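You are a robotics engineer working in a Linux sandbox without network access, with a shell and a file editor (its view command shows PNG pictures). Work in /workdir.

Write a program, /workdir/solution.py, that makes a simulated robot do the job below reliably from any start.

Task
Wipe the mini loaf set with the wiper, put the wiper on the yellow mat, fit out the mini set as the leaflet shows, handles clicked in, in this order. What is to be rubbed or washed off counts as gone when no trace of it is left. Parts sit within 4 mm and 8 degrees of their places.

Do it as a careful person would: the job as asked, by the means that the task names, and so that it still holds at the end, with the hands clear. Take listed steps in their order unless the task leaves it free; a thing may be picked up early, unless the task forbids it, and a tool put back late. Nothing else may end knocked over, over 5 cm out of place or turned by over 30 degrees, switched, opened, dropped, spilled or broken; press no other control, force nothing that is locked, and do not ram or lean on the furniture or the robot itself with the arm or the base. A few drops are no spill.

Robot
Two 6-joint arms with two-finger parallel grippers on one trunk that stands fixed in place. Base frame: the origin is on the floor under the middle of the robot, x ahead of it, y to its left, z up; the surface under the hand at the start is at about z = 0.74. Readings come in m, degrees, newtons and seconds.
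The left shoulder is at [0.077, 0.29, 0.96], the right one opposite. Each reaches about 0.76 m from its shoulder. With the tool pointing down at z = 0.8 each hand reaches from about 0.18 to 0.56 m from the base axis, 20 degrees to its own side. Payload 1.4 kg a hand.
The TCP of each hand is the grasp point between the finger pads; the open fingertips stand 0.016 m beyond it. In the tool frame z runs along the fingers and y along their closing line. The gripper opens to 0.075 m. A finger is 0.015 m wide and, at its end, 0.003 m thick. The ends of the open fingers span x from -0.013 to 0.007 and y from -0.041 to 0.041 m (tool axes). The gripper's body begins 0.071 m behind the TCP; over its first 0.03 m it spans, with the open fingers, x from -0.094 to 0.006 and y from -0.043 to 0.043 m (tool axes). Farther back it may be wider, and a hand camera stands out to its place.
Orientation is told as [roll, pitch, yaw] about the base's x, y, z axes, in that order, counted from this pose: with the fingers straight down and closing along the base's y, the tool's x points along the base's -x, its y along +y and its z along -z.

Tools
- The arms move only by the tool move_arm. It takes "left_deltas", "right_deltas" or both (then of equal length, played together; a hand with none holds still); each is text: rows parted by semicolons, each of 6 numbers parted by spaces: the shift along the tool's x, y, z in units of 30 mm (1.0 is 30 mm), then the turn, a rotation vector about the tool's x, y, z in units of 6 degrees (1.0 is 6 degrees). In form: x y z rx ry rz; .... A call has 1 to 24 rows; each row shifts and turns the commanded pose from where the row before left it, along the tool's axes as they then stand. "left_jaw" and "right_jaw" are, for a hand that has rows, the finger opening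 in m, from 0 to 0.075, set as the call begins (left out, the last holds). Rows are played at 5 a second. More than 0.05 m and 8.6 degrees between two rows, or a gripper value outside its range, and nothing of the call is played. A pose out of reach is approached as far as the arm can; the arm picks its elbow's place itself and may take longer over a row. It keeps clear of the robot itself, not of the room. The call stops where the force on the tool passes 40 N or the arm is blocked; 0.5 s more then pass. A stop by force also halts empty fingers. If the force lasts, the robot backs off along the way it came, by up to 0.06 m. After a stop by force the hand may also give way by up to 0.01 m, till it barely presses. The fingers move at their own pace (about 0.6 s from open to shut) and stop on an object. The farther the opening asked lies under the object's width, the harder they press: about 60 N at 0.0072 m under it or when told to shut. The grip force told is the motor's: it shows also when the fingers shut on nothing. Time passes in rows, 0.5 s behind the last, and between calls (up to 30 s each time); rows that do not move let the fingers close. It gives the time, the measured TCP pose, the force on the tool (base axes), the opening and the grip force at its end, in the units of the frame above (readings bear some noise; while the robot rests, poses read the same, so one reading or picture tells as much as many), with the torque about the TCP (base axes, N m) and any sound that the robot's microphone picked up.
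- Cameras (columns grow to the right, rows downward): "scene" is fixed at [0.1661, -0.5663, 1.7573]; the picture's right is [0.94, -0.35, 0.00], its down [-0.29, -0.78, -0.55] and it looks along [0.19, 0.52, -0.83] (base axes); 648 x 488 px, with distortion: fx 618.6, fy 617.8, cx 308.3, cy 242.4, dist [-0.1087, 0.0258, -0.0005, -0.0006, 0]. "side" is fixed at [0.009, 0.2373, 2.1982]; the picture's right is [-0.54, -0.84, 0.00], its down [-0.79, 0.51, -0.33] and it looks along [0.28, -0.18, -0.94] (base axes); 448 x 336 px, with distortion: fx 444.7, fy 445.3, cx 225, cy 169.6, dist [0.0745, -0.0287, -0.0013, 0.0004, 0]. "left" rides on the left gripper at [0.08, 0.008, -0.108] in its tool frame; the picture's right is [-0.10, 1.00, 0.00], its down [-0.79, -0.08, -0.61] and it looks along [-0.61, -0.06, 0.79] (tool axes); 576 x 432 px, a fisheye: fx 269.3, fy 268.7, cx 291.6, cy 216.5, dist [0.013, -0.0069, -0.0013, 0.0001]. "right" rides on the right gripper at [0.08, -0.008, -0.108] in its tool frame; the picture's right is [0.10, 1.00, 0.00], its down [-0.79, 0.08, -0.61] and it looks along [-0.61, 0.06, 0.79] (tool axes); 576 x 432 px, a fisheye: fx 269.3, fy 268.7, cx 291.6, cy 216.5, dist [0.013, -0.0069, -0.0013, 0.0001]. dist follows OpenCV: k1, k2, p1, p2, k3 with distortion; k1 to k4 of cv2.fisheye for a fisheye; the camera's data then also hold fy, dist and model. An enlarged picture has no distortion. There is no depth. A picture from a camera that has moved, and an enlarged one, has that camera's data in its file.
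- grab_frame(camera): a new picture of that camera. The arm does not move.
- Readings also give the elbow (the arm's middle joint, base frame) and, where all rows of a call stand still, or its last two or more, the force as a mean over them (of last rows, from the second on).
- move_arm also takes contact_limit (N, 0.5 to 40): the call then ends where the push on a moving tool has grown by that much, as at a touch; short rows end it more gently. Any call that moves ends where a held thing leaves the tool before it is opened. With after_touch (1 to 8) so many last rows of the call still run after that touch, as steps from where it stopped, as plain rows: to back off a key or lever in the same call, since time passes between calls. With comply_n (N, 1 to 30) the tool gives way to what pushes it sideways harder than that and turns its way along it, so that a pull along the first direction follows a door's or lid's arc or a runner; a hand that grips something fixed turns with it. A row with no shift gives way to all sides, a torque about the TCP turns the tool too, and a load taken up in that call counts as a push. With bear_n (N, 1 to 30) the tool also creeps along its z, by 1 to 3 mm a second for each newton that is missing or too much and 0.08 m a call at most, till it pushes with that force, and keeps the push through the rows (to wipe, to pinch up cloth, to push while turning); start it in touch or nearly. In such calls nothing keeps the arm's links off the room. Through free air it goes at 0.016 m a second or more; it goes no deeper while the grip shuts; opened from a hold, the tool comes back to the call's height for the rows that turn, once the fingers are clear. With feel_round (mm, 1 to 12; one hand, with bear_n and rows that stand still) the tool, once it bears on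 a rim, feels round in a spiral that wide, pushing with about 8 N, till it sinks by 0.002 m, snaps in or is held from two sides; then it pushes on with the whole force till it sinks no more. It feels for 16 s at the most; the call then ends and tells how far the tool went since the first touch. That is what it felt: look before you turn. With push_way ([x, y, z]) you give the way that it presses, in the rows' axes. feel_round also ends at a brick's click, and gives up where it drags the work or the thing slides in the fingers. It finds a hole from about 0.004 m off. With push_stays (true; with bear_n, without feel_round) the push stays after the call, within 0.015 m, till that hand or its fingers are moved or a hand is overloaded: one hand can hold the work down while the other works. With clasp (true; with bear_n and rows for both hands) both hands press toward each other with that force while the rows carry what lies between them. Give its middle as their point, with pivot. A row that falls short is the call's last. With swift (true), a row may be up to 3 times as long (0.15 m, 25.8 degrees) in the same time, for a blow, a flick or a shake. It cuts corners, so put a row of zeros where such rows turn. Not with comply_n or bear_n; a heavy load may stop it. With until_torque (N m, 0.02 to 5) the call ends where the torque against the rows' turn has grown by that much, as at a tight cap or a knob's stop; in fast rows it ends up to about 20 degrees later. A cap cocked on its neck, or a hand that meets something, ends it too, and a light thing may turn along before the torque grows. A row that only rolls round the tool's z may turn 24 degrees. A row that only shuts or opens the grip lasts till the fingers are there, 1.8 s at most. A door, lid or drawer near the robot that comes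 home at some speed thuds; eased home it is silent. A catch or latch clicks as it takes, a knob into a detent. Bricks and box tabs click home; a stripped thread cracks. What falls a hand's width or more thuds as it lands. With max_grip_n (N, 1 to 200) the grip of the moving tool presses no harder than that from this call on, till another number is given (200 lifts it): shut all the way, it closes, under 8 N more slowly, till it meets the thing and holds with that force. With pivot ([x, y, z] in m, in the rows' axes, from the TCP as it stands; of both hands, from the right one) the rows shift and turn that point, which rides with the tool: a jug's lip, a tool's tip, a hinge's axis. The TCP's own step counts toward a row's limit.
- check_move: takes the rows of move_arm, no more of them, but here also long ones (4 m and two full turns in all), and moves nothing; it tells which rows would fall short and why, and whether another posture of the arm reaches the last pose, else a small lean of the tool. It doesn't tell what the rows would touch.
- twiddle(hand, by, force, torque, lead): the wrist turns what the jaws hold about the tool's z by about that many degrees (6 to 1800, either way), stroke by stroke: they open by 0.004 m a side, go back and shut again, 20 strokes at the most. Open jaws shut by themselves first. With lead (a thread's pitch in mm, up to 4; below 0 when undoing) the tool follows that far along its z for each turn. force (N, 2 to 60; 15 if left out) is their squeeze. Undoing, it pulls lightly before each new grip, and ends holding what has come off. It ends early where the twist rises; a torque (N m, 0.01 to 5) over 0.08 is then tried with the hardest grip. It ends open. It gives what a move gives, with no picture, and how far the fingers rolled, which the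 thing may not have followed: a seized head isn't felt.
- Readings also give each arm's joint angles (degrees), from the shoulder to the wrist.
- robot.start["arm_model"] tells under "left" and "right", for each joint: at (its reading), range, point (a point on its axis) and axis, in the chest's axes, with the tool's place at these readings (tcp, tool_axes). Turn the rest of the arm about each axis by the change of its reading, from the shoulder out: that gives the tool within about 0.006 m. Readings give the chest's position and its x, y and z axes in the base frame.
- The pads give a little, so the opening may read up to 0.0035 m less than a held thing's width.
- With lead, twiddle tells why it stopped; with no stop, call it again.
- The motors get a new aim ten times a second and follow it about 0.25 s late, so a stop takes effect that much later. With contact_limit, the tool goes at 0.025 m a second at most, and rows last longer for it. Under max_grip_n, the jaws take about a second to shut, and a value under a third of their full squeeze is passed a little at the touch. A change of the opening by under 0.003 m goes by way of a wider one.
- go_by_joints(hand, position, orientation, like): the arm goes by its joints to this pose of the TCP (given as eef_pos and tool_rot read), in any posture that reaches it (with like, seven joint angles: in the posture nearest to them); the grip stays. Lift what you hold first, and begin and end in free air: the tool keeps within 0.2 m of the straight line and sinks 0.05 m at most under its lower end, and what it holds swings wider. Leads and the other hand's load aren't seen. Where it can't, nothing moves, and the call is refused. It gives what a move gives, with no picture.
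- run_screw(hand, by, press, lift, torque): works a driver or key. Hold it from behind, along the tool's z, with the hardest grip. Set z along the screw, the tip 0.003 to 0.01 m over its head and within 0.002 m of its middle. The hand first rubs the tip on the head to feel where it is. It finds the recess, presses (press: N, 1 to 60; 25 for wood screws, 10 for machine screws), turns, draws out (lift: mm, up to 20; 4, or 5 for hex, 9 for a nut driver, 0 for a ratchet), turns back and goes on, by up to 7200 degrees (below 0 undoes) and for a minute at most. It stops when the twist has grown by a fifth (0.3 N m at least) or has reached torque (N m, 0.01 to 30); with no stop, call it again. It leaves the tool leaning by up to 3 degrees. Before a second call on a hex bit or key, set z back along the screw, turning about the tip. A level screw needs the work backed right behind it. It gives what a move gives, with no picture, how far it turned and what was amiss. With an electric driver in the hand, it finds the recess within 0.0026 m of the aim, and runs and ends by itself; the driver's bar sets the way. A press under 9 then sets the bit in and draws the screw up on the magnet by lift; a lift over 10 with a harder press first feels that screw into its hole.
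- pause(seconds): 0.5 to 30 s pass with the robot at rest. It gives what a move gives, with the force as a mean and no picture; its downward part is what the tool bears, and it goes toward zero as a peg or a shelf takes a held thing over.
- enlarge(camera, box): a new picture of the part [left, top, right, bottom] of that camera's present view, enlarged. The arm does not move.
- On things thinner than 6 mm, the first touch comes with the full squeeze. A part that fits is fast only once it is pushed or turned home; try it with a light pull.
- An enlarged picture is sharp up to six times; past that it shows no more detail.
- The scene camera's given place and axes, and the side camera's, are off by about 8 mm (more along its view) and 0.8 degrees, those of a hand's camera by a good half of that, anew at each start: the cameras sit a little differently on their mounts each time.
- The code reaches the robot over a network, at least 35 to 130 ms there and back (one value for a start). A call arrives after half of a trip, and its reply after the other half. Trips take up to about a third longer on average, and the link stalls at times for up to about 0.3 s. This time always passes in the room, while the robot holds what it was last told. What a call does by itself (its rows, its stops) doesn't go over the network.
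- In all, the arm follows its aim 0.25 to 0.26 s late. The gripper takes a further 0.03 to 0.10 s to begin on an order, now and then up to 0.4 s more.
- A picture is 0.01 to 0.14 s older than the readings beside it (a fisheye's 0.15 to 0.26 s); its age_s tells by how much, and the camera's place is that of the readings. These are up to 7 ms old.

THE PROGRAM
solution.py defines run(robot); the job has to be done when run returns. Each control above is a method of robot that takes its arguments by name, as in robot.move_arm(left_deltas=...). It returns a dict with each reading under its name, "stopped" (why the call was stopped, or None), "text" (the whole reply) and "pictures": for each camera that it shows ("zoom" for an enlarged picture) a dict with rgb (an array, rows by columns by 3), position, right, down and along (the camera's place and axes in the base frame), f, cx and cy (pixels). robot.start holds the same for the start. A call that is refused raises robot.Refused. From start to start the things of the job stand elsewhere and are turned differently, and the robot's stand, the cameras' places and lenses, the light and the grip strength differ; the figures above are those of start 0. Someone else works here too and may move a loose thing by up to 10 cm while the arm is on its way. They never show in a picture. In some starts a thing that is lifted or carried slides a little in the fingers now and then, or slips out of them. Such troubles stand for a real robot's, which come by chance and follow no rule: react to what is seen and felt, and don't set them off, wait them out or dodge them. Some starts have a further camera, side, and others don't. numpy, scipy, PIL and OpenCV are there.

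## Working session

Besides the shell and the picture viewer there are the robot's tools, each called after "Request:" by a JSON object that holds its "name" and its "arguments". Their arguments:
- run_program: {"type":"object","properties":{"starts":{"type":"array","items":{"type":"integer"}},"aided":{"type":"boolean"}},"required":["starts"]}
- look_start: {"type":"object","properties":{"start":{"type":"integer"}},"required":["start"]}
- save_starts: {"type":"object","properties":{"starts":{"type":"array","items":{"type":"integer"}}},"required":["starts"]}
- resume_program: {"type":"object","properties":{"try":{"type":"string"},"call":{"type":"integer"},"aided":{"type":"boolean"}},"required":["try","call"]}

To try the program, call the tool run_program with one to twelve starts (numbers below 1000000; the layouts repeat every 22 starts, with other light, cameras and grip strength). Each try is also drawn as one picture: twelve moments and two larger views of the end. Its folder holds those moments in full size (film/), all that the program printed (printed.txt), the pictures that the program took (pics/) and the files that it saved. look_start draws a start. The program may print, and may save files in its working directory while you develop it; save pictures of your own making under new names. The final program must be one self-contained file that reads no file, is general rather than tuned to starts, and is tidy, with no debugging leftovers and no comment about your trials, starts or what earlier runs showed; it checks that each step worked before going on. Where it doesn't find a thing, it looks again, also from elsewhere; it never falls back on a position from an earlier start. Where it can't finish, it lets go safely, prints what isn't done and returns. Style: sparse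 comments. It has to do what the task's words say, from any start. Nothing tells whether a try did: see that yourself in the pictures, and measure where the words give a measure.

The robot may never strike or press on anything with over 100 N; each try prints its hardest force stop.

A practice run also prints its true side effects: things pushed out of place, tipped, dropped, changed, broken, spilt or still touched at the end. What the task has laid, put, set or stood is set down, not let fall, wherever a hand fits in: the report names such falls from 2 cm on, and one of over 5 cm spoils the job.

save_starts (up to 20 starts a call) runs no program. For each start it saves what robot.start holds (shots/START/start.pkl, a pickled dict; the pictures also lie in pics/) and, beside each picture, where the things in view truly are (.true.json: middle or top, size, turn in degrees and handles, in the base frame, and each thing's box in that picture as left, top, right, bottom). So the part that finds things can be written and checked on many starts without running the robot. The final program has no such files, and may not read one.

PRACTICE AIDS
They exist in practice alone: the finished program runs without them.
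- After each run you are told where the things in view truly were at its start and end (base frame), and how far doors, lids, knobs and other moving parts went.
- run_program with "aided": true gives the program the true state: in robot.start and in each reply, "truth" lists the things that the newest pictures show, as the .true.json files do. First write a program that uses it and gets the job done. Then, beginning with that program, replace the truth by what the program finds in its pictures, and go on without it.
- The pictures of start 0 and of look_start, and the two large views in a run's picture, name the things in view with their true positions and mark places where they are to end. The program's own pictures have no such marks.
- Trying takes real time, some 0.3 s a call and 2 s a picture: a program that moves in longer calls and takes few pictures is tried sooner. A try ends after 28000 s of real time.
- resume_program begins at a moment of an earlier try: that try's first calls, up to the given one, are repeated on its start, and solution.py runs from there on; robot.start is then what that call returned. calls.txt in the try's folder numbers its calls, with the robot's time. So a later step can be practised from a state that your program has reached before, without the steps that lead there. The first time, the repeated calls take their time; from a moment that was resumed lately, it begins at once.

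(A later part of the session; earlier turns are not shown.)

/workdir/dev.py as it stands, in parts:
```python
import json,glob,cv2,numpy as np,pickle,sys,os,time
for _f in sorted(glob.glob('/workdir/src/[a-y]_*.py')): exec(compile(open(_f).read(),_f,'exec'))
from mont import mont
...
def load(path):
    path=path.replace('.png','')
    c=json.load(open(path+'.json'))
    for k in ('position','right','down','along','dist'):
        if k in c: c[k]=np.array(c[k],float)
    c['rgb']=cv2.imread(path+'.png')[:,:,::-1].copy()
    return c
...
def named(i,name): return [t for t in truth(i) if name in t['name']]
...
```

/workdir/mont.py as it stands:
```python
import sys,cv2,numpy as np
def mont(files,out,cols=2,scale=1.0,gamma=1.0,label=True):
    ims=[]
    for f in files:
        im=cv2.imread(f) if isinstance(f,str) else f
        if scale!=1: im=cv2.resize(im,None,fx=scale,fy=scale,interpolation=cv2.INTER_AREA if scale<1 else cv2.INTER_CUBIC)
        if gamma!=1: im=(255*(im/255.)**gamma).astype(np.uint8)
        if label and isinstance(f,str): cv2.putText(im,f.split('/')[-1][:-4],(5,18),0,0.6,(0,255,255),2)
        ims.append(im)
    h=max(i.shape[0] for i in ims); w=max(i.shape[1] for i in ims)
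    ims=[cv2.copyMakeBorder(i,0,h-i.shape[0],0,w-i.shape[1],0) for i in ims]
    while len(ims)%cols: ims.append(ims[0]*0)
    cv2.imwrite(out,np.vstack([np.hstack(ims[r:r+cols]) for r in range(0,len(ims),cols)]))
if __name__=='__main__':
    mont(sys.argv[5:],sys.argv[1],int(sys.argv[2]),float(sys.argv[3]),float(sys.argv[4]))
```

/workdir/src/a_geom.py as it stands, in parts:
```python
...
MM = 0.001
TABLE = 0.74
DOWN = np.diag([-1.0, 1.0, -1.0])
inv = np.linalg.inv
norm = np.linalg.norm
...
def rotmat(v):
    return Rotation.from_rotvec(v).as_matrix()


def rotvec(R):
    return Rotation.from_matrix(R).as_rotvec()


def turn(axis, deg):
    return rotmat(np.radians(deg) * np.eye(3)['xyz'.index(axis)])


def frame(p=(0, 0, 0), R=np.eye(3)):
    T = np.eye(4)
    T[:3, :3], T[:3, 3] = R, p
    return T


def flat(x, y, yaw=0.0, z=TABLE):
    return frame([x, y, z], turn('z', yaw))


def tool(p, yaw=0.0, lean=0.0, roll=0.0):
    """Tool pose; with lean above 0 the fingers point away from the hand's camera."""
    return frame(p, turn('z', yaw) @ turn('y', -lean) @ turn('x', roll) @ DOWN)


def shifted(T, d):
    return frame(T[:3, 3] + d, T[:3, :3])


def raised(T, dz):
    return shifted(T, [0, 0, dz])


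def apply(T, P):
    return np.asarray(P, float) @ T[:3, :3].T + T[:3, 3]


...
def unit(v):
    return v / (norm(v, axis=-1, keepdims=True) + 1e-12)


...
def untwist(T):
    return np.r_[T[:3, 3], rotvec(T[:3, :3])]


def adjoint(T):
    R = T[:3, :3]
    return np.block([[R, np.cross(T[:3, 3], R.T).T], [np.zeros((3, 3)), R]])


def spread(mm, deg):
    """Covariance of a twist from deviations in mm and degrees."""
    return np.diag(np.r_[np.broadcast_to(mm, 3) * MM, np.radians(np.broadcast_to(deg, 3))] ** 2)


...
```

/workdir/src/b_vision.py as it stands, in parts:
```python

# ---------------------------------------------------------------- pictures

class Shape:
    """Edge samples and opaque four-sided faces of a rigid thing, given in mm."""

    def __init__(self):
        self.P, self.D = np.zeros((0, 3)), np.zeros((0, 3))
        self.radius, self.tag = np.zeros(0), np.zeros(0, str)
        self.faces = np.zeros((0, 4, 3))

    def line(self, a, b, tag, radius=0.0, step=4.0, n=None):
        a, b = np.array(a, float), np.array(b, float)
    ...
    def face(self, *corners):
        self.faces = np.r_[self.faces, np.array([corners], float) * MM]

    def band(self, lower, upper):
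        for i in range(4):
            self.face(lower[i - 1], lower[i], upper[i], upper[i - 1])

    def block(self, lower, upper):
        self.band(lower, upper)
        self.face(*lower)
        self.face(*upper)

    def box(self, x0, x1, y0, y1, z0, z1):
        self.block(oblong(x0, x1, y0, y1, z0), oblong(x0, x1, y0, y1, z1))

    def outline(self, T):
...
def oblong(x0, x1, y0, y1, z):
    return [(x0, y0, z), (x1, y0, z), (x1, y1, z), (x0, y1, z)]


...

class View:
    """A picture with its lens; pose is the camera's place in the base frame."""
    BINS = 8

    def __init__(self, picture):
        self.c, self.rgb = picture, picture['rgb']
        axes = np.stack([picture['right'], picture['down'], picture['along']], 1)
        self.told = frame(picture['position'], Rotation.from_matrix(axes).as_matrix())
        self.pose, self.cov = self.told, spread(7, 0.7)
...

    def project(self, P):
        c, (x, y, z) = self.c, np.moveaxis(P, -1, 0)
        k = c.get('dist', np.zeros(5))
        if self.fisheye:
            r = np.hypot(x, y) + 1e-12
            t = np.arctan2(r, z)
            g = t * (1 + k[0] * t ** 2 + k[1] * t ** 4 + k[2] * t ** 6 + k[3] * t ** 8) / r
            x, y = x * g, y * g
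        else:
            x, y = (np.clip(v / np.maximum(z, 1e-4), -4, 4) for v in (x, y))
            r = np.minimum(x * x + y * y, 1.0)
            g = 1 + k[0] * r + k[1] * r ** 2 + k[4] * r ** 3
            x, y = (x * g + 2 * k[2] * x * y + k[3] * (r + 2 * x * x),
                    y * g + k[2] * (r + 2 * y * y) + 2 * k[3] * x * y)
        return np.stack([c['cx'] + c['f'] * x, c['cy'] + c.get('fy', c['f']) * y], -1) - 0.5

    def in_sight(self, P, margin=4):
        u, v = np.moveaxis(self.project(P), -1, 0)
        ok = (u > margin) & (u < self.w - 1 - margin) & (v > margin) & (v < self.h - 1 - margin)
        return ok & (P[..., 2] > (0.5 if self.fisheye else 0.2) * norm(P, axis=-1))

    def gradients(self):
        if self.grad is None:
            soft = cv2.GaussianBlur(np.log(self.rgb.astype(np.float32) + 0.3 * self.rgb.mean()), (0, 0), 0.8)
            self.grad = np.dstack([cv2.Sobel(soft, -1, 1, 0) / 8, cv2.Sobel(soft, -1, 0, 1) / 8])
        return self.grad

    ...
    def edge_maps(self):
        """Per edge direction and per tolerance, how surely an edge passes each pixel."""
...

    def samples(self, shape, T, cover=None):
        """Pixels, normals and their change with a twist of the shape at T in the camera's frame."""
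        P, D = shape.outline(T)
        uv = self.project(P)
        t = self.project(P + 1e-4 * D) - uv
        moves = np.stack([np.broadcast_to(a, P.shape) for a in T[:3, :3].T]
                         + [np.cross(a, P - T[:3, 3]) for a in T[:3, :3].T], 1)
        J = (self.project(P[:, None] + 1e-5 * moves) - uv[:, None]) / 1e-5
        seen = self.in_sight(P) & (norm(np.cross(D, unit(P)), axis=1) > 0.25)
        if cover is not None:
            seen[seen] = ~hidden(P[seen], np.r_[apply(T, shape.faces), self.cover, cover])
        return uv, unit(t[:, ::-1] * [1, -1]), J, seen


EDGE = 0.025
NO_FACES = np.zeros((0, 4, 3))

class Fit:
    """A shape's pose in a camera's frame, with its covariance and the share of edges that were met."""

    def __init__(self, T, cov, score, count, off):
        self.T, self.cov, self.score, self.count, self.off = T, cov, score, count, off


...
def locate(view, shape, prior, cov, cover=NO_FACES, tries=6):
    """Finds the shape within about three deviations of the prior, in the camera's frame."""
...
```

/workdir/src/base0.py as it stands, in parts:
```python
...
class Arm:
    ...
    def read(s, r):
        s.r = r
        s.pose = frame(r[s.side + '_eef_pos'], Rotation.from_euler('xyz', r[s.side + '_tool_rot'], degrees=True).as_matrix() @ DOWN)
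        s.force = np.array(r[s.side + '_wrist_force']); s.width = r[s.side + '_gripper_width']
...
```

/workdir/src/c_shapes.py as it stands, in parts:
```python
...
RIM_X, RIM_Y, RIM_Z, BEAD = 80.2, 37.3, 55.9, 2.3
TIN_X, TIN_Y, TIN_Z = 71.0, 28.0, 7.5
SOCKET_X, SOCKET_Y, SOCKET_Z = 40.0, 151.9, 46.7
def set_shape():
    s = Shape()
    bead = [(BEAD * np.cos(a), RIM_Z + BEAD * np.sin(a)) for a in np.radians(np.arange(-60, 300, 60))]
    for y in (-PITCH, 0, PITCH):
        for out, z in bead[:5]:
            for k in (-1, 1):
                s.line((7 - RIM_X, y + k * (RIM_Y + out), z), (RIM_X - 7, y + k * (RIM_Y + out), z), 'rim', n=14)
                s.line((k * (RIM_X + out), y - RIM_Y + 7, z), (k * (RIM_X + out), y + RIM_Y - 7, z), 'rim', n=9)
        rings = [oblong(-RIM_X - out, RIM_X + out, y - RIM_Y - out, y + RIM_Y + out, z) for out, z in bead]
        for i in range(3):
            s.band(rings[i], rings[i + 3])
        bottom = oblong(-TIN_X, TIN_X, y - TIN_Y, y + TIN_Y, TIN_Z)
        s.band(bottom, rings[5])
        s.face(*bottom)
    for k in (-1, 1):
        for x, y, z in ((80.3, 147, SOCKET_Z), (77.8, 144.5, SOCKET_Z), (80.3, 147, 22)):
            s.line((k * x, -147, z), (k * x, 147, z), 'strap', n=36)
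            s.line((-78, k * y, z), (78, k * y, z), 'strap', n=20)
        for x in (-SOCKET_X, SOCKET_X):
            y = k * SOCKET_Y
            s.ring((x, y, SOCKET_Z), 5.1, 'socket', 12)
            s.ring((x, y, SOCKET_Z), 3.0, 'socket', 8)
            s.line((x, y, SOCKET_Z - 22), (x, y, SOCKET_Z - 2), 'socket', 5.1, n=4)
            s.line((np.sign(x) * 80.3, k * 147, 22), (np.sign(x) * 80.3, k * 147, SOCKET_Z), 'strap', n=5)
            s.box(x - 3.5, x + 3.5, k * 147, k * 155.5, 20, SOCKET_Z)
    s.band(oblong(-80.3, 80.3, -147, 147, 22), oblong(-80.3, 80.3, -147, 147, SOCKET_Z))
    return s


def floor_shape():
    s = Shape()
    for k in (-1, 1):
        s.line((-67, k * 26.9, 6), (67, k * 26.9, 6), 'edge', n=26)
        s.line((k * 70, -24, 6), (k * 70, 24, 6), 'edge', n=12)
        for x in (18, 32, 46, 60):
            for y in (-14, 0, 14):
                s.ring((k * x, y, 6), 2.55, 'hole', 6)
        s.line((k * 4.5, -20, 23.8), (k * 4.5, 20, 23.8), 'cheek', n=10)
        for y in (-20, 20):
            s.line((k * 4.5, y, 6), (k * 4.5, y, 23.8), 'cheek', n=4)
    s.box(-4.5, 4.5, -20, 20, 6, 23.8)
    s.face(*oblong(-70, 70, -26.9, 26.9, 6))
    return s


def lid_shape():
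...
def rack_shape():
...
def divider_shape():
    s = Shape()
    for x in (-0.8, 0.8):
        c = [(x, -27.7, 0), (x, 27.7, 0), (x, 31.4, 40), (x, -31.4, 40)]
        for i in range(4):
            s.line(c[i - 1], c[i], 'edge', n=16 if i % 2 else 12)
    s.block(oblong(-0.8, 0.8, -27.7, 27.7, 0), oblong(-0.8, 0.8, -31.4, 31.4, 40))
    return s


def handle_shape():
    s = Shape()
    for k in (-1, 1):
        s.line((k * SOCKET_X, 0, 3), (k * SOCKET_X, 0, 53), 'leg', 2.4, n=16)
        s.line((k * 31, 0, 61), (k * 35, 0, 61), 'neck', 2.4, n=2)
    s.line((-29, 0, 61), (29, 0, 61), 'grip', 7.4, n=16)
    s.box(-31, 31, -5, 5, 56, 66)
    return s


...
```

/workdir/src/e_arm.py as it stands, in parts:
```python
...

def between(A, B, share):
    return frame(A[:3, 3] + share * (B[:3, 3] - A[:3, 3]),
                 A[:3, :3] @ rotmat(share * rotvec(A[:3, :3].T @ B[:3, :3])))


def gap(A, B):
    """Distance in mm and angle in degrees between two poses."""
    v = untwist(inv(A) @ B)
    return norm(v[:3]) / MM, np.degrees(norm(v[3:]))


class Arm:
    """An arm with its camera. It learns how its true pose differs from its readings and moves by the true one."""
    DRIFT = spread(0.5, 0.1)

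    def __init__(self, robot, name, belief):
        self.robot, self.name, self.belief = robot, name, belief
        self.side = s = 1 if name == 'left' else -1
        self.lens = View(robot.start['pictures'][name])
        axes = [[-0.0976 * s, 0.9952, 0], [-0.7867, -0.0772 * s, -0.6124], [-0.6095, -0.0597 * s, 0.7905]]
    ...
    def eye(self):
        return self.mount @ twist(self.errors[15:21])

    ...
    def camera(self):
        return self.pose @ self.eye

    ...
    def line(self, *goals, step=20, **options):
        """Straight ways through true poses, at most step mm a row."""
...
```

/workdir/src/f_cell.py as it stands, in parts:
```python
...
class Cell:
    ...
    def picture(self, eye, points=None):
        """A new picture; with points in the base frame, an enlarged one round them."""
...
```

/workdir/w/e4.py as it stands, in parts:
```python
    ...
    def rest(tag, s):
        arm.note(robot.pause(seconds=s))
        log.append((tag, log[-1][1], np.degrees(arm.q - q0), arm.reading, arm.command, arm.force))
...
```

```bash
cd /workdir && grep -h -o '"name": "leaflet"[^}]*' shots/*/pics/*.true.json | sort | uniq -c | sort -rn | head -4; grep -h -o '"name": "[^"]*"' shots/*/pics/*.true.json | sort | uniq -c | sort -rn; python3 mont.py w/a.png 6 0.5 0.7 $(for i in $(seq 0 21); do echo shots/$i/pics/000_scene.png; done); for i in $(seq 0 21); do python3 -c "
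import json;c=json.load(open('shots/$i/pics/000_scene.json'));print($i,c['position'],c['f'],end=' ; ')"; done; ls -la --time-style=full-iso runs/008_start*/printed.txt runs/009_start*/printed.txt runs/008_start*/solution.py
```

```text
    264 "name": "tin divider"
    264 "name": "pierced false floor"
    264 "name": "mini sliding lid"
    176 "name": "carrying handle"
     88 "name": "yellow mat"
     88 "name": "wiper"
     88 "name": "mini loaf set"
     80 "name": "red spacer"
     80 "name": "five-hole plate"
      8 "name": "short silver post"
0 [0.1661, -0.5663, 1.7573] 618.6 ; 1 [0.0553, -0.4842, 1.7572] 618.6 ; 2 [0.0567, -0.4702, 1.7464] 618.6 ; 3 [0.412, -0.628, 1.6634] 618.6 ; 4 [0.2143, 0.7773, 1.3901] 573.2 ; 5 [0.4503, -0.8588, 1.4329] 597.7 ; 6 [0.1342, -0.51, 1.7154] 507.1 ; 7 [0.7094, -0.5648, 1.6641] 571.1 ; 8 [0.4341, -0.7404, 1.6384] 618.6 ; 9 [0.5943, 0.9052, 1.4362] 493.8 ; 10 [0.214, 0.8257, 1.3892] 529.0 ; 11 [0.4537, -0.815, 1.9488] 618.6 ; 12 [-0.0091, -0.377, 1.7474] 529.4 ; 13 [0.5693, -0.8148, 1.4659] 618.6 ; 14 [0.524, -0.693, 1.5966] 618.6 ; 15 [-0.0912, 1.2864, 1.9479] 618.6 ; 16 [0.6269, 0.7851, 1.4086] 485.6 ; 17 [0.4498, -0.6421, 1.6587] 618.6 ; 18 [0.6315, 0.8317, 1.8621] 618.0 ; 19 [0.664, 0.6517, 1.6385] 431.7 ; 20 [0.4116, 0.803, 1.3992] 560.3 ; 21 [0.4267, 0.8126, 1.4442] 522.6 ; -rw-r--r-- 1 agent agent  302 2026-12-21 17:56:04.794829835 +0000 runs/008_start0/printed.txt
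-rw-r--r-- 1 agent agent 5680 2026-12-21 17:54:09.000257145 +0000 runs/008_start0/solution.py
-rw-r--r-- 1 agent agent    0 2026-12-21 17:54:07.550825794 +0000 runs/008_start3/printed.txt
-rw-r--r-- 1 agent agent 5680 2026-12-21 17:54:06.244602667 +0000 runs/008_start3/solution.py
-rw-r--r-- 1 agent agent    0 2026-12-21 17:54:12.624147837 +0000 runs/008_start7/printed.txt
-rw-r--r-- 1 agent agent 5680 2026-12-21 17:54:11.391202562 +0000 runs/008_start7/solution.py
-rw-r--r-- 1 agent agent    0 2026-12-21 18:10:30.508513437 +0000 runs/009_start10/printed.txt
-rw-r--r-- 1 agent agent    0 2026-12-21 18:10:30.607676374 +0000 runs/009_start3/printed.txt
-rw-r--r-- 1 agent agent    0 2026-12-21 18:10:30.647193419 +0000 runs/009_start7/printed.txt
```

View /workdir/w/a.png

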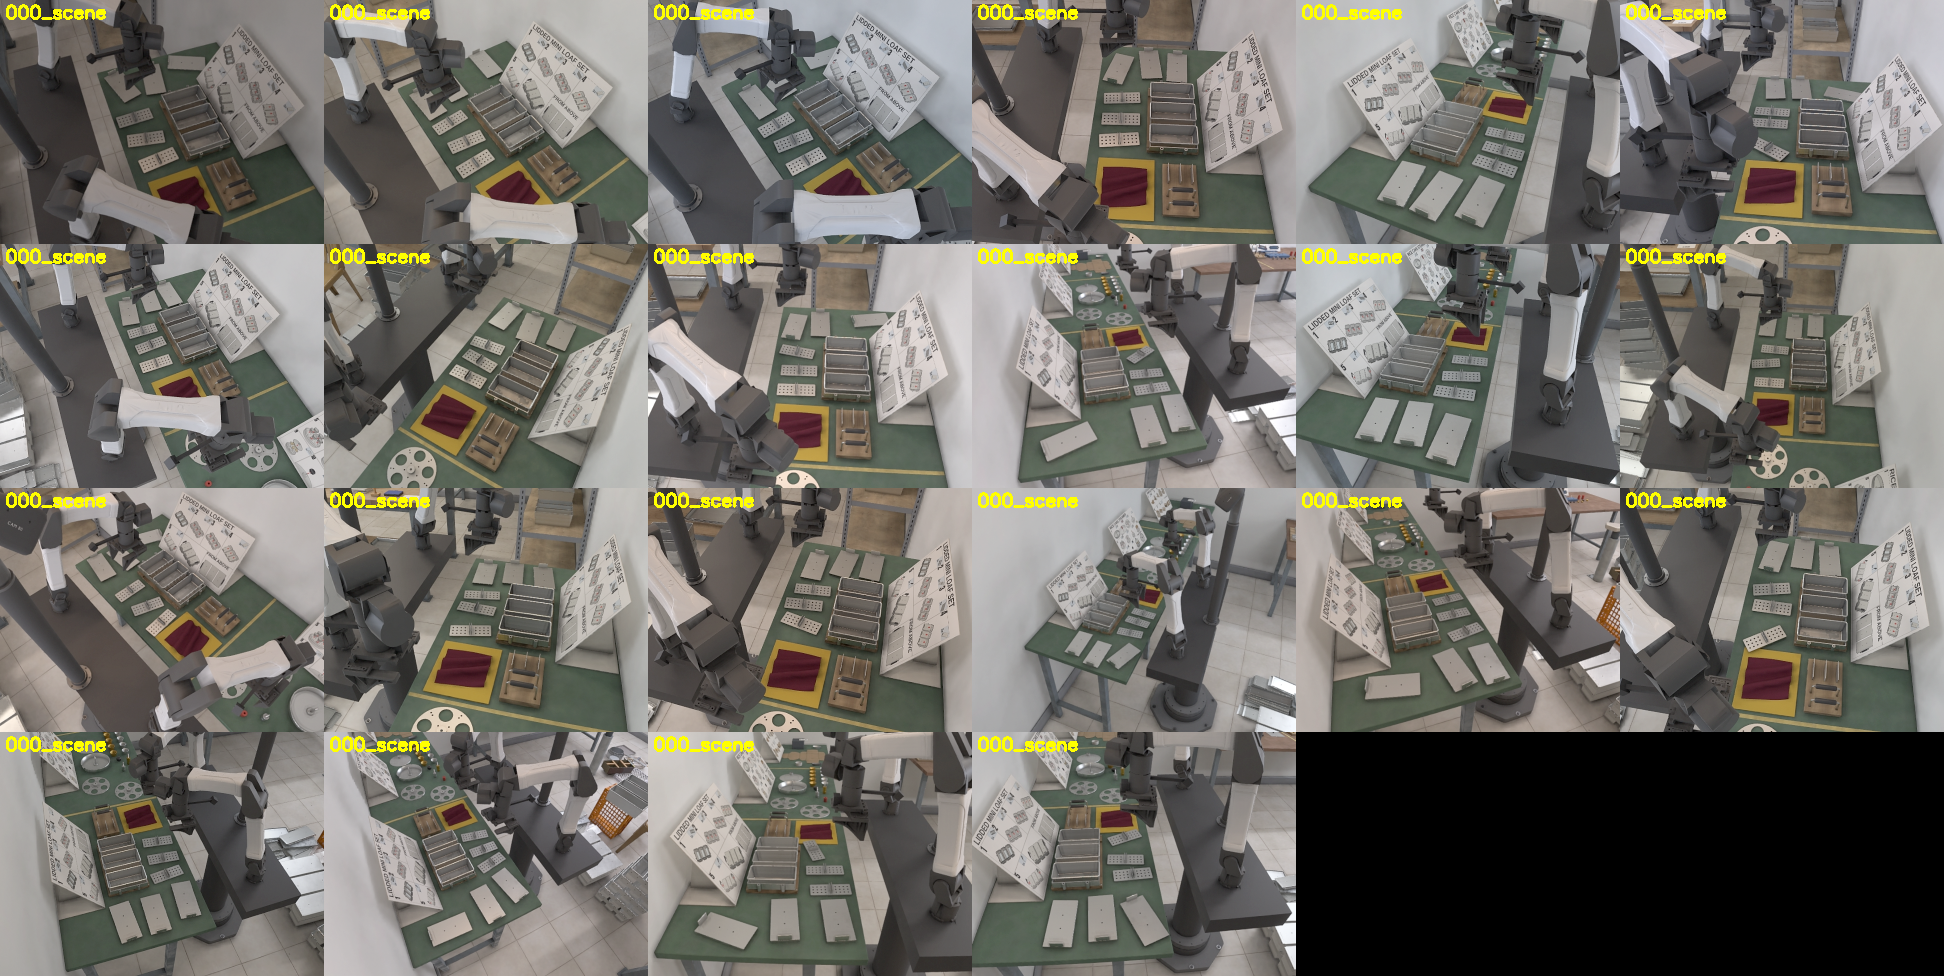

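```bash
cd /workdir && mkdir -p old/v1 && cp src/*.py old/v1/ && rm src/base0.py && python3 - <<'EOF'
import re
p='src/a_geom.py'; s=open(p).read()
s=s.replace('''def turn(axis, deg):
    return rotmat(np.radians(deg) * np.eye(3)['xyz'.index(axis)])


def frame(p=(0, 0, 0), R=np.eye(3)):
    T = np.eye(4)
    T[:3, :3], T[:3, 3] = R, p
    return T
''','''def turn(axis, deg):
    a, i = np.radians(deg), 'xyz'.index(axis)
    j, k, R = (i + 1) % 3, (i + 2) % 3, np.zeros(np.shape(a) + (3, 3))
    R[..., i, i], R[..., j, j], R[..., k, k], R[..., k, j], R[..., j, k] = 1, np.cos(a), np.cos(a), np.sin(a), -np.sin(a)
    return R


def frame(p=(0, 0, 0), R=np.eye(3)):
    T = np.zeros(np.broadcast_shapes(np.shape(p)[:-1], np.shape(R)[:-2]) + (4, 4))
    T[..., :3, :3], T[..., :3, 3], T[..., 3, 3] = R, p, 1
    return T


def offset(x=0.0, y=0.0, z=0.0, R=np.eye(3)):
    """A pose whose shift is given in mm."""
    return frame(np.stack(np.broadcast_arrays(x, y, z), -1) * MM, R)


def grid(*ranges):
    """All combinations of the values, one array for each range."""
    return [v.ravel() for v in np.meshgrid(*ranges, indexing='ij')]
''')
s=s.replace('''def flat(x, y, yaw=0.0, z=TABLE):
    return frame([x, y, z], turn('z', yaw))
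''','''def flat(x, y, yaw=0.0, z=TABLE):
    return frame(np.stack(np.broadcast_arrays(x, y, z), -1), turn('z', yaw))
''')
s=s.replace('''def shifted(T, d):
    return frame(T[:3, 3] + d, T[:3, :3])


def raised(T, dz):
    return shifted(T, [0, 0, dz])


def apply(T, P):
    return np.asarray(P, float) @ T[:3, :3].T + T[:3, 3]
''','''def tips(x, y, z, yaw=0.0, lean=0.0, roll=0.0):
    """Tool pose with the fingertips at a place given in mm; the roll is about the x axis of that place."""
    return offset(x, y, z, turn('x', roll) @ turn('z', yaw) @ turn('y', np.negative(lean)) @ DOWN) @ offset(z=-16)


def raised(T, mm):
    return offset(z=mm) @ T


def apply(T, P):
    P = np.asarray(P, float)
    return P @ np.swapaxes(T[..., :3, :3], -1, -2) + (T[..., None, :3, 3] if T.ndim > 2 else T[:3, 3])
''')
s=s.replace('''def tool(p, yaw=0.0, lean=0.0, roll=0.0):
    """Tool pose; with lean above 0 the fingers point away from the hand's camera."""
    return frame(p, turn('z', yaw) @ turn('y', -lean) @ turn('x', roll) @ DOWN)
''','''def tool(p, yaw=0.0, lean=0.0):
    """Tool pose; with lean above 0 the fingers point away from the hand's camera."""
    return frame(p, turn('z', yaw) @ turn('y', np.negative(lean)) @ DOWN)
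''')
s=s.replace('''def adjoint(T):''','''def between(A, B, share):
    return frame(A[:3, 3] + share * (B[:3, 3] - A[:3, 3]),
                 A[:3, :3] @ rotmat(share * rotvec(A[:3, :3].T @ B[:3, :3])))


def gap(A, B):
    """Distance in mm and angle in degrees between two poses."""
    v = untwist(inv(A) @ B)
    return norm(v[:3]) / MM, np.degrees(norm(v[3:]))


def adjoint(T):''')
open(p,'w').write(s)

p='src/b_vision.py'; s=open(p).read()
a=s.index('class View:'); b=s.index('    def project(self, P):'); c=s.index('    def gradients(self):'); d=s.index('    def samples(self, shape'); e=s.index('EDGE = 0.025'); f=s.index('class Fit:')
head=s[:a]; project=s[b:c]; edges=s[c:d]; samples=s[d:e]; rest=s[f:]
head=head.replace('''# ---------------------------------------------------------------- pictures

''','''# ---------------------------------------------------------------- pictures

EDGE = 0.025
NO_FACES = np.zeros((0, 4, 3))


''').replace('''"""Edge samples and opaque four-sided faces of a rigid thing, given in mm."""''','''"""Edge samples, opaque four-sided faces and solid boxes of a rigid thing, given in mm."""''').replace('''        self.faces = np.zeros((0, 4, 3))

''','''        self.faces, self.seats, self.halves = NO_FACES, np.zeros((0, 4, 4)), np.zeros((0, 3))

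''',1).replace('''    def box(self, x0, x1, y0, y1, z0, z1):
        self.block(oblong(x0, x1, y0, y1, z0), oblong(x0, x1, y0, y1, z1))
''','''    def solid(self, x0, x1, y0, y1, z0, z1, T=np.eye(4)):
        self.seats = np.r_[self.seats, [T @ offset((x0 + x1) / 2, (y0 + y1) / 2, (z0 + z1) / 2)]]
        self.halves = np.r_[self.halves, [np.abs([x1 - x0, y1 - y0, z1 - z0]) * MM / 2]]

    def box(self, x0, x1, y0, y1, z0, z1):
        self.block(oblong(x0, x1, y0, y1, z0), oblong(x0, x1, y0, y1, z1))
        self.solid(x0, x1, y0, y1, z0, z1)
''')
new=head+'''class Picture:
    BINS = 8

    def __init__(self, rgb):
        self.rgb, (self.h, self.w) = rgb, rgb.shape[:2]
        self.grad = self.maps = None

'''+edges+'''
class View(Picture):
    """A picture with its lens, and the faces in the camera's frame that hide parts of it."""

    def __init__(self, picture):
        super().__init__(picture['rgb'])
        axes = np.stack([picture['right'], picture['down'], picture['along']], 1)
        self.told = frame(picture['position'], Rotation.from_matrix(axes).as_matrix())
        self.c, self.cover, self.fisheye = picture, NO_FACES, picture.get('model') == 'fisheye'

'''+project+'''    def colours(self, P):
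        """The colours at a grid of points in the camera's frame, and where the picture has them."""
        uv = self.project(P).astype(np.float32)
        return cv2.remap(self.rgb, uv, None, cv2.INTER_LINEAR, borderMode=cv2.BORDER_REPLICATE), self.in_sight(P, 1)

'''+samples+rest
open(p,'w').write(new)
EOF
cat >> src/b_vision.py <<'EOF'


def level_grid(area, z, cell):
    X, Y = np.meshgrid(np.arange(area[0], area[1], cell), np.arange(area[2], area[3], cell))
    return np.dstack([X, Y, np.full_like(X, z)])


def sightings(view, camera, shape, rest, area, yaws, keep):
    """Likely poses of a shape that lies as at rest, turned by one of the yaws, with its origin in the area."""
    P, D = apply(rest, shape.P), shape.D @ rest[:3, :3].T
    P += shape.radius[:, None] * unit(np.cross(D, [0, 0, 1]))
    level = np.abs(D[:, 2]) < 0.3
    crowd = (np.abs(P[:, None, 2] - P[level, 2]) < 2.5 * MM).sum(1) * level
    z = P[crowd.argmax(), 2]
    use = np.random.default_rng(0).permutation(np.flatnonzero(level & (np.abs(P[:, 2] - z) < 4 * MM)))[:90]
    P, D, cell = P[use], D[use], 1.8 * MM
    pad = int(norm(P[:, :2], axis=1).max() / cell) + 2
    points = level_grid(np.add(area, np.array([-1, 1, -1, 1]) * pad * cell), z, cell)
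    rgb, shown = view.colours(apply(inv(camera), points))
    maps = Picture(rgb).edge_maps()[1] * shown
    h, w = np.subtract(shown.shape, 2 * pad)
    worth = np.zeros((len(yaws), h, w), np.float32)
    for total, yaw in zip(worth, yaws):
        at, d = np.round(P @ turn('z', yaw).T / cell).astype(int) + pad, D @ turn('z', yaw).T
        layers = np.round(np.arctan2(d[:, 0], -d[:, 1]) * view.BINS / np.pi).astype(int) % view.BINS
        for layer, (i, j, _) in zip(layers, at):
            total += maps[layer, j:j + h, i:i + w]
    best, found = worth.max(0), []
    for _ in range(keep):
        j, i = np.unravel_index(best.argmax(), best.shape)
        found.append(flat(*points[j + pad, i + pad, :2], yaws[worth[:, j, i].argmax()], 0) @ rest)
        best[max(j - 6, 0):j + 7, max(i - 6, 0):i + 7] = -np.inf
    return found
EOF
python3 - <<'EOF'
p='/workdir/src/c_shapes.py'; s=open(p).read()
s=s.replace('''        s.band(bottom, rings[5])
        s.face(*bottom)
''','''        s.band(bottom, rings[5])
        s.face(*bottom)
        for k in (-1, 1):
            s.solid(-RIM_X, RIM_X, 0, k * 3.5, 0, 51, offset(0, y + k * TIN_Y, TIN_Z, turn('x', -k * 8)))
            s.solid(0, k * 3.5, -RIM_Y, RIM_Y, 0, 51, offset(k * TIN_X, y, TIN_Z, turn('y', k * 8)))
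    s.solid(-96, 90, -157, 157, 0, TIN_Z)
    s.solid(-96, -80, -157, 157, 0, 22)
    # the leaflet leans back from just behind the set
    s.solid(0, 350, -215, 215, -30, 0, offset(96, 0, 0, turn('y', -52)))
''')
s=s.replace('''            s.line((-78, k * y, z), (78, k * y, z), 'strap', n=20)
''','''            s.line((-78, k * y, z), (78, k * y, z), 'strap', n=20)
        s.solid(-80.3, 80.3, k * 140, k * 147, 0, SOCKET_Z)
''')
s=s.replace('''    s.face(*oblong(-70, 70, -26.9, 26.9, 6))
''','''    s.face(*oblong(-70, 70, -26.9, 26.9, 6))
    s.solid(-70, 70, -26.9, 26.9, 0, 6)
''')
s=s.replace('''oblong(-0.8, 0.8, -31.4, 31.4, 40))
''','''oblong(-0.8, 0.8, -31.4, 31.4, 40))
    s.solid(-0.8, 0.8, -31.4, 31.4, 0, 40)
''')
s=s.replace('''    s.box(-31, 31, -5, 5, 56, 66)
''','''    s.block(oblong(-31, 31, -5, 5, 56), oblong(-31, 31, -5, 5, 66))
    s.solid(-42, 42, -2.4, 2.4, 0, 63)
    s.solid(-31, 31, -7, 7, 54, 68)
''')
open(p,'w').write(s)
EOF
cat > w/d1.py <<'EOF'
from dev import *
shapes=dict(set=(set_shape(),np.arange(-21,22,3),'loaf set',3),rack=(rack_shape(),np.arange(-21,22,3),None,3),floor=(floor_shape(),np.arange(-90,90,4),'false floor',8),lid=(lid_shape(),np.arange(-90,90,4),'sliding lid',8))
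for st in map(int,sys.argv[1:]):
    v=View(load(f'shots/{st}/pics/000_scene')); t0=time.time()
    for name,(sh,yaws,key,keep) in shapes.items():
        tr=[t['centre'][:2] for t in named(st,key)] if key else [np.add(named(st,'loaf set')[0]['centre'][:2],[0.02,-0.234])]
        out=''
        for T in sightings(v,v.told,sh,flat(0,0),(0.25,0.76,-0.42,0.52),yaws,keep):
            f=locate(v,sh,inv(v.told)@T,spread([3,3,1],[0.5,0.5,2]),tries=2)
            d=min(norm(T[:2,3]-t) for t in tr)
            out+=' %s%.2f'%('*' if d<0.04 else ' ',f.score)+('(%2.0f)'%(d*1000) if d<0.04 else '')
        print(st,name.ljust(5),out)
    print('  %.1fs'%(time.time()-t0))
EOF
sed -i 's/src\/\[a-y\]_\*.py/src\/[a-y]_*.py/' dev.py; python3 - <<'EOF'
p='/workdir/src/e_arm.py'; s=open(p).read()
a=s.index('def between'); b=s.index('class Arm:')
open(p,'w').write(s[:a]+s[b:])
EOF
(./py w/d1.py 0 1 2 3 4 5 6 7 8 9 10 > w/o1.txt &  ./py w/d1.py 11 12 13 14 15 16 17 18 19 20 21 > w/o2.txt; wait); cat w/o1.txt w/o2.txt
```

```text
0 set    *0.62( 7) *0.46(28)  0.40
0 rack   *0.65( 9)  0.66  0.63
0 floor  *0.90( 9) *0.90( 8) *0.86(10) *0.89(16) *0.89(14) *0.89(18) *0.86(17) *0.71(18)
0 lid    *0.73(14) *0.64(14)  0.64  0.70  0.68 *0.54(14)  0.46  0.48
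  9.0s
1 set    *0.64( 8) *0.43(35)  0.40
1 rack   *0.75( 7)  0.60 *0.56(31)
1 floor  *0.89( 7) *0.90( 7) *0.88( 8) *0.89(10) *0.89(20) *0.70(12) *0.71(20) *0.88(11)
1 lid    *0.78( 9)  0.63 *0.60( 8)  0.64  0.53  0.64  0.47 *0.44(22)
  7.7s
2 set    *0.57(22) *0.42(22)  0.43
2 rack   *0.50(19)  0.54  0.56
2 floor  *0.78(17) *0.77(16) *0.77(16) *0.61(28) *0.78(15) *0.78(27) *0.64(11) *0.76(27)
2 lid    *0.70(19)  0.62  0.64  0.63  0.51  0.62  0.49  0.49
  9.3s
3 set    *0.72( 3) *0.72(13) *0.47(20)
3 rack   *0.86( 5)  0.52  0.50
3 floor  *0.93( 3) *0.90( 3) *0.96( 4) *0.90(13) *0.95(13) *0.92(13) *0.92(16) *0.90(17)
3 lid    *0.83( 2) *0.68( 4) *0.86( 4)  0.71  0.72  0.68  0.62  0.60
  8.2s
4 set    *0.69(13)  0.45  0.34
4 rack   *0.69(14)  0.61  0.60
4 floor  *0.86(11) *0.85(12) *0.88(11) *0.88( 4) *0.86(25) *0.86( 5) *0.85( 5) *0.88(25)
4 lid    *0.81(12) *0.63(10) *0.62(12)  0.53  0.52  0.60  0.55  0.38
  9.1s
5 set    *0.73( 7)  0.51  0.41
5 rack   *0.82( 7)  0.62  0.60
5 floor  *0.83( 9) *0.72( 6) *0.77( 7) *0.64(14) *0.83(12) *0.83(21) *0.76(12) *0.77(19)
5 lid    *0.78(11) *0.77(12) *0.79(26)  0.65  0.47  0.47  0.66  0.54
  8.4s
6 set    *0.65(25) *0.48(10)  0.46
6 rack   *0.57(40)  0.62 *0.52(22)
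6 floor  *0.88(23) *0.87(22) *0.85(24) *0.87(36) *0.86(36) *0.85(38) *0.87(11) *0.86(10)
6 lid    *0.61(24) *0.74(28)  0.64  0.63  0.68 *0.56(26)  0.46  0.50
  7.9s
7 set    *0.56( 7) *0.44(33) *0.59(11)
7 rack   *0.62( 2) *0.55(26) *0.45(33)
7 floor  *0.79( 9) *0.82( 4) *0.83( 6) *0.79(11) *0.82(11) *0.79(22) *0.45( 9) *0.82(18)
7 lid    *0.70(15)  0.65  0.66  0.69 *0.57(13)  0.46 *0.68(14)  0.65
  6.9s
8 set    *0.68( 7) *0.68(12)  0.43
8 rack   *0.83( 3)  0.58  0.65
8 floor  *0.89( 7) *0.84( 6) *0.81(10) *0.81(19) *0.84(17) *0.88(18) *0.89(13) *0.81(14)
8 lid    *0.83(14) *0.85(11) *0.70(12)  0.70  0.69  0.69  0.62  0.47
  7.3s
9 set    *0.62(30)  0.39 *0.61(28)
9 rack    0.52  0.59 *0.70(33)
9 floor  *0.82(28) *0.81(29) *0.74(32) *0.82(25) *0.81(26) *0.82(36) *0.81(38) *0.73(37)
9 lid    *0.84(24) *0.72(23) *0.62(25)  0.63 *0.72(25)  0.63 *0.62(12)  0.62
  6.6s
10 set    *0.55(35)  0.42  0.32
10 rack    0.61  0.60  0.54
10 floor  *0.60(27) *0.62(16) *0.62(21) *0.54(26) *0.64( 9) *0.53(34) *0.57(29) *0.58(27)
10 lid    *0.45(11) *0.61(17) *0.66(14)  0.59  0.57  0.55 *0.46(12)  0.58
  6.5s
11 set    *0.61( 8) *0.48(28)  0.42
11 rack   *0.83( 5)  0.58  0.60
11 floor  *0.83( 8) *0.82( 9) *0.81( 8) *0.83(10) *0.80( 6) *0.81( 8) *0.64(23) *0.81(22)
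11 lid    *0.77(11) *0.76( 9)  0.70  0.71  0.67  0.53  0.53  0.70
  8.7s
12 set    *0.62(11) *0.45(22) *0.60( 6)
12 rack   *0.72(14)  0.70  0.50
12 floor  *0.89(13) *0.87(11) *0.86( 9) *0.89( 3) *0.89(27) *0.87(24) *0.86(23) *0.87( 5)
12 lid    *0.59( 9)  0.61  0.61  0.64 *0.49( 7) *0.65(10)  0.44  0.50
  7.1s
13 set    *0.58(28)  0.42  0.35
13 rack   *0.75(17)  0.48  0.54
13 floor  *0.72(22) *0.68(31) *0.71(28) *0.71(31) *0.72(29) *0.65(37) *0.72(24) *0.72(14)
13 lid     0.61  0.53  0.65  0.59  0.54  0.63  0.48  0.44
  8.5s
14 set    *0.72( 9)  0.42 *0.72(12)
14 rack   *0.93( 6)  0.67  0.58
14 floor  *0.86( 9) *0.88(10) *0.91(10) *0.89(14) *0.91(12) *0.86(14) *0.86(20) *0.88(20)
14 lid    *0.68( 9) *0.65(10) *0.84(10)  0.71  0.70  0.69  0.59  0.58
  7.5s
15 set    *0.53(29)  0.41  0.41
15 rack    0.57  0.57  0.59
15 floor  *0.72(28) *0.56(30) *0.66(29) *0.44(32) *0.70(30) *0.39(35) *0.36(35)  0.50
15 lid    *0.77(26) *0.75(28)  0.58  0.57  0.48 *0.56(25)  0.49  0.40
  8.3s
16 set    *0.63(28)  0.39 *0.62(33)
16 rack    0.68 *0.68(28) *0.74(36)
16 floor  *0.82(28) *0.78(31) *0.72(34) *0.81(37) *0.82(22) *0.77(39)  0.71 *0.72(29)
16 lid    *0.78(24) *0.80(23) *0.70(21)  0.62  0.61  0.64  0.54  0.49
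  8.5s
17 set    *0.73(17) *0.73(17)  0.40
17 rack   *0.88(15)  0.52  0.64
17 floor  *0.90(16) *0.84(13) *0.91(17) *0.89(19) *0.68(26) *0.62(12) *0.90(24) *0.91(17)
17 lid    *0.84(19) *0.75(21) *0.84(22)  0.68  0.68  0.58  0.58  0.52
  8.2s
18 set    *0.72(10) *0.71( 5)  0.42
18 rack   *0.79(27)  0.66 *0.86(12)
18 floor  *0.86(11) *0.84( 9) *0.89( 8) *0.88( 8) *0.86( 9) *0.84( 6) *0.84(23) *0.89(21)
18 lid    *0.90( 9) *0.89( 7) *0.68( 7)  0.69  0.70  0.60  0.62  0.56
  6.8s
19 set    *0.63( 8) *0.62(18)  0.39
19 rack   *0.73(39)  0.58  0.62
19 floor  *0.84(10) *0.83( 9) *0.83(12) *0.51(21) *0.84(21) *0.82(20) *0.52(11) *0.84(13)
19 lid    *0.77( 5) *0.84( 7) *0.78( 8)  0.73  0.58  0.71  0.72  0.53
  7.5s
20 set    *0.68( 3)  0.40 *0.69(13)
20 rack   *0.73( 2)  0.68  0.66
20 floor  *0.84( 1) *0.85( 1) *0.84(15) *0.85(14) *0.85(15) *0.84(12) *0.72( 2) *0.57(15)
20 lid    *0.86( 2) *0.90( 2) *0.62( 4)  0.59  0.55 *0.85(22)  0.57  0.47
  7.7s
21 set    *0.65( 7)  0.42 *0.64( 6)
21 rack   *0.71( 5)  0.62  0.66
21 floor  *0.84(10) *0.83( 8) *0.84(22) *0.82(21) *0.66( 9) *0.63(11) *0.67( 6) *0.84(11)
21 lid    *0.86(12) *0.59(11) *0.54(13)  0.60  0.48  0.65  0.38  0.44
  6.5s
```

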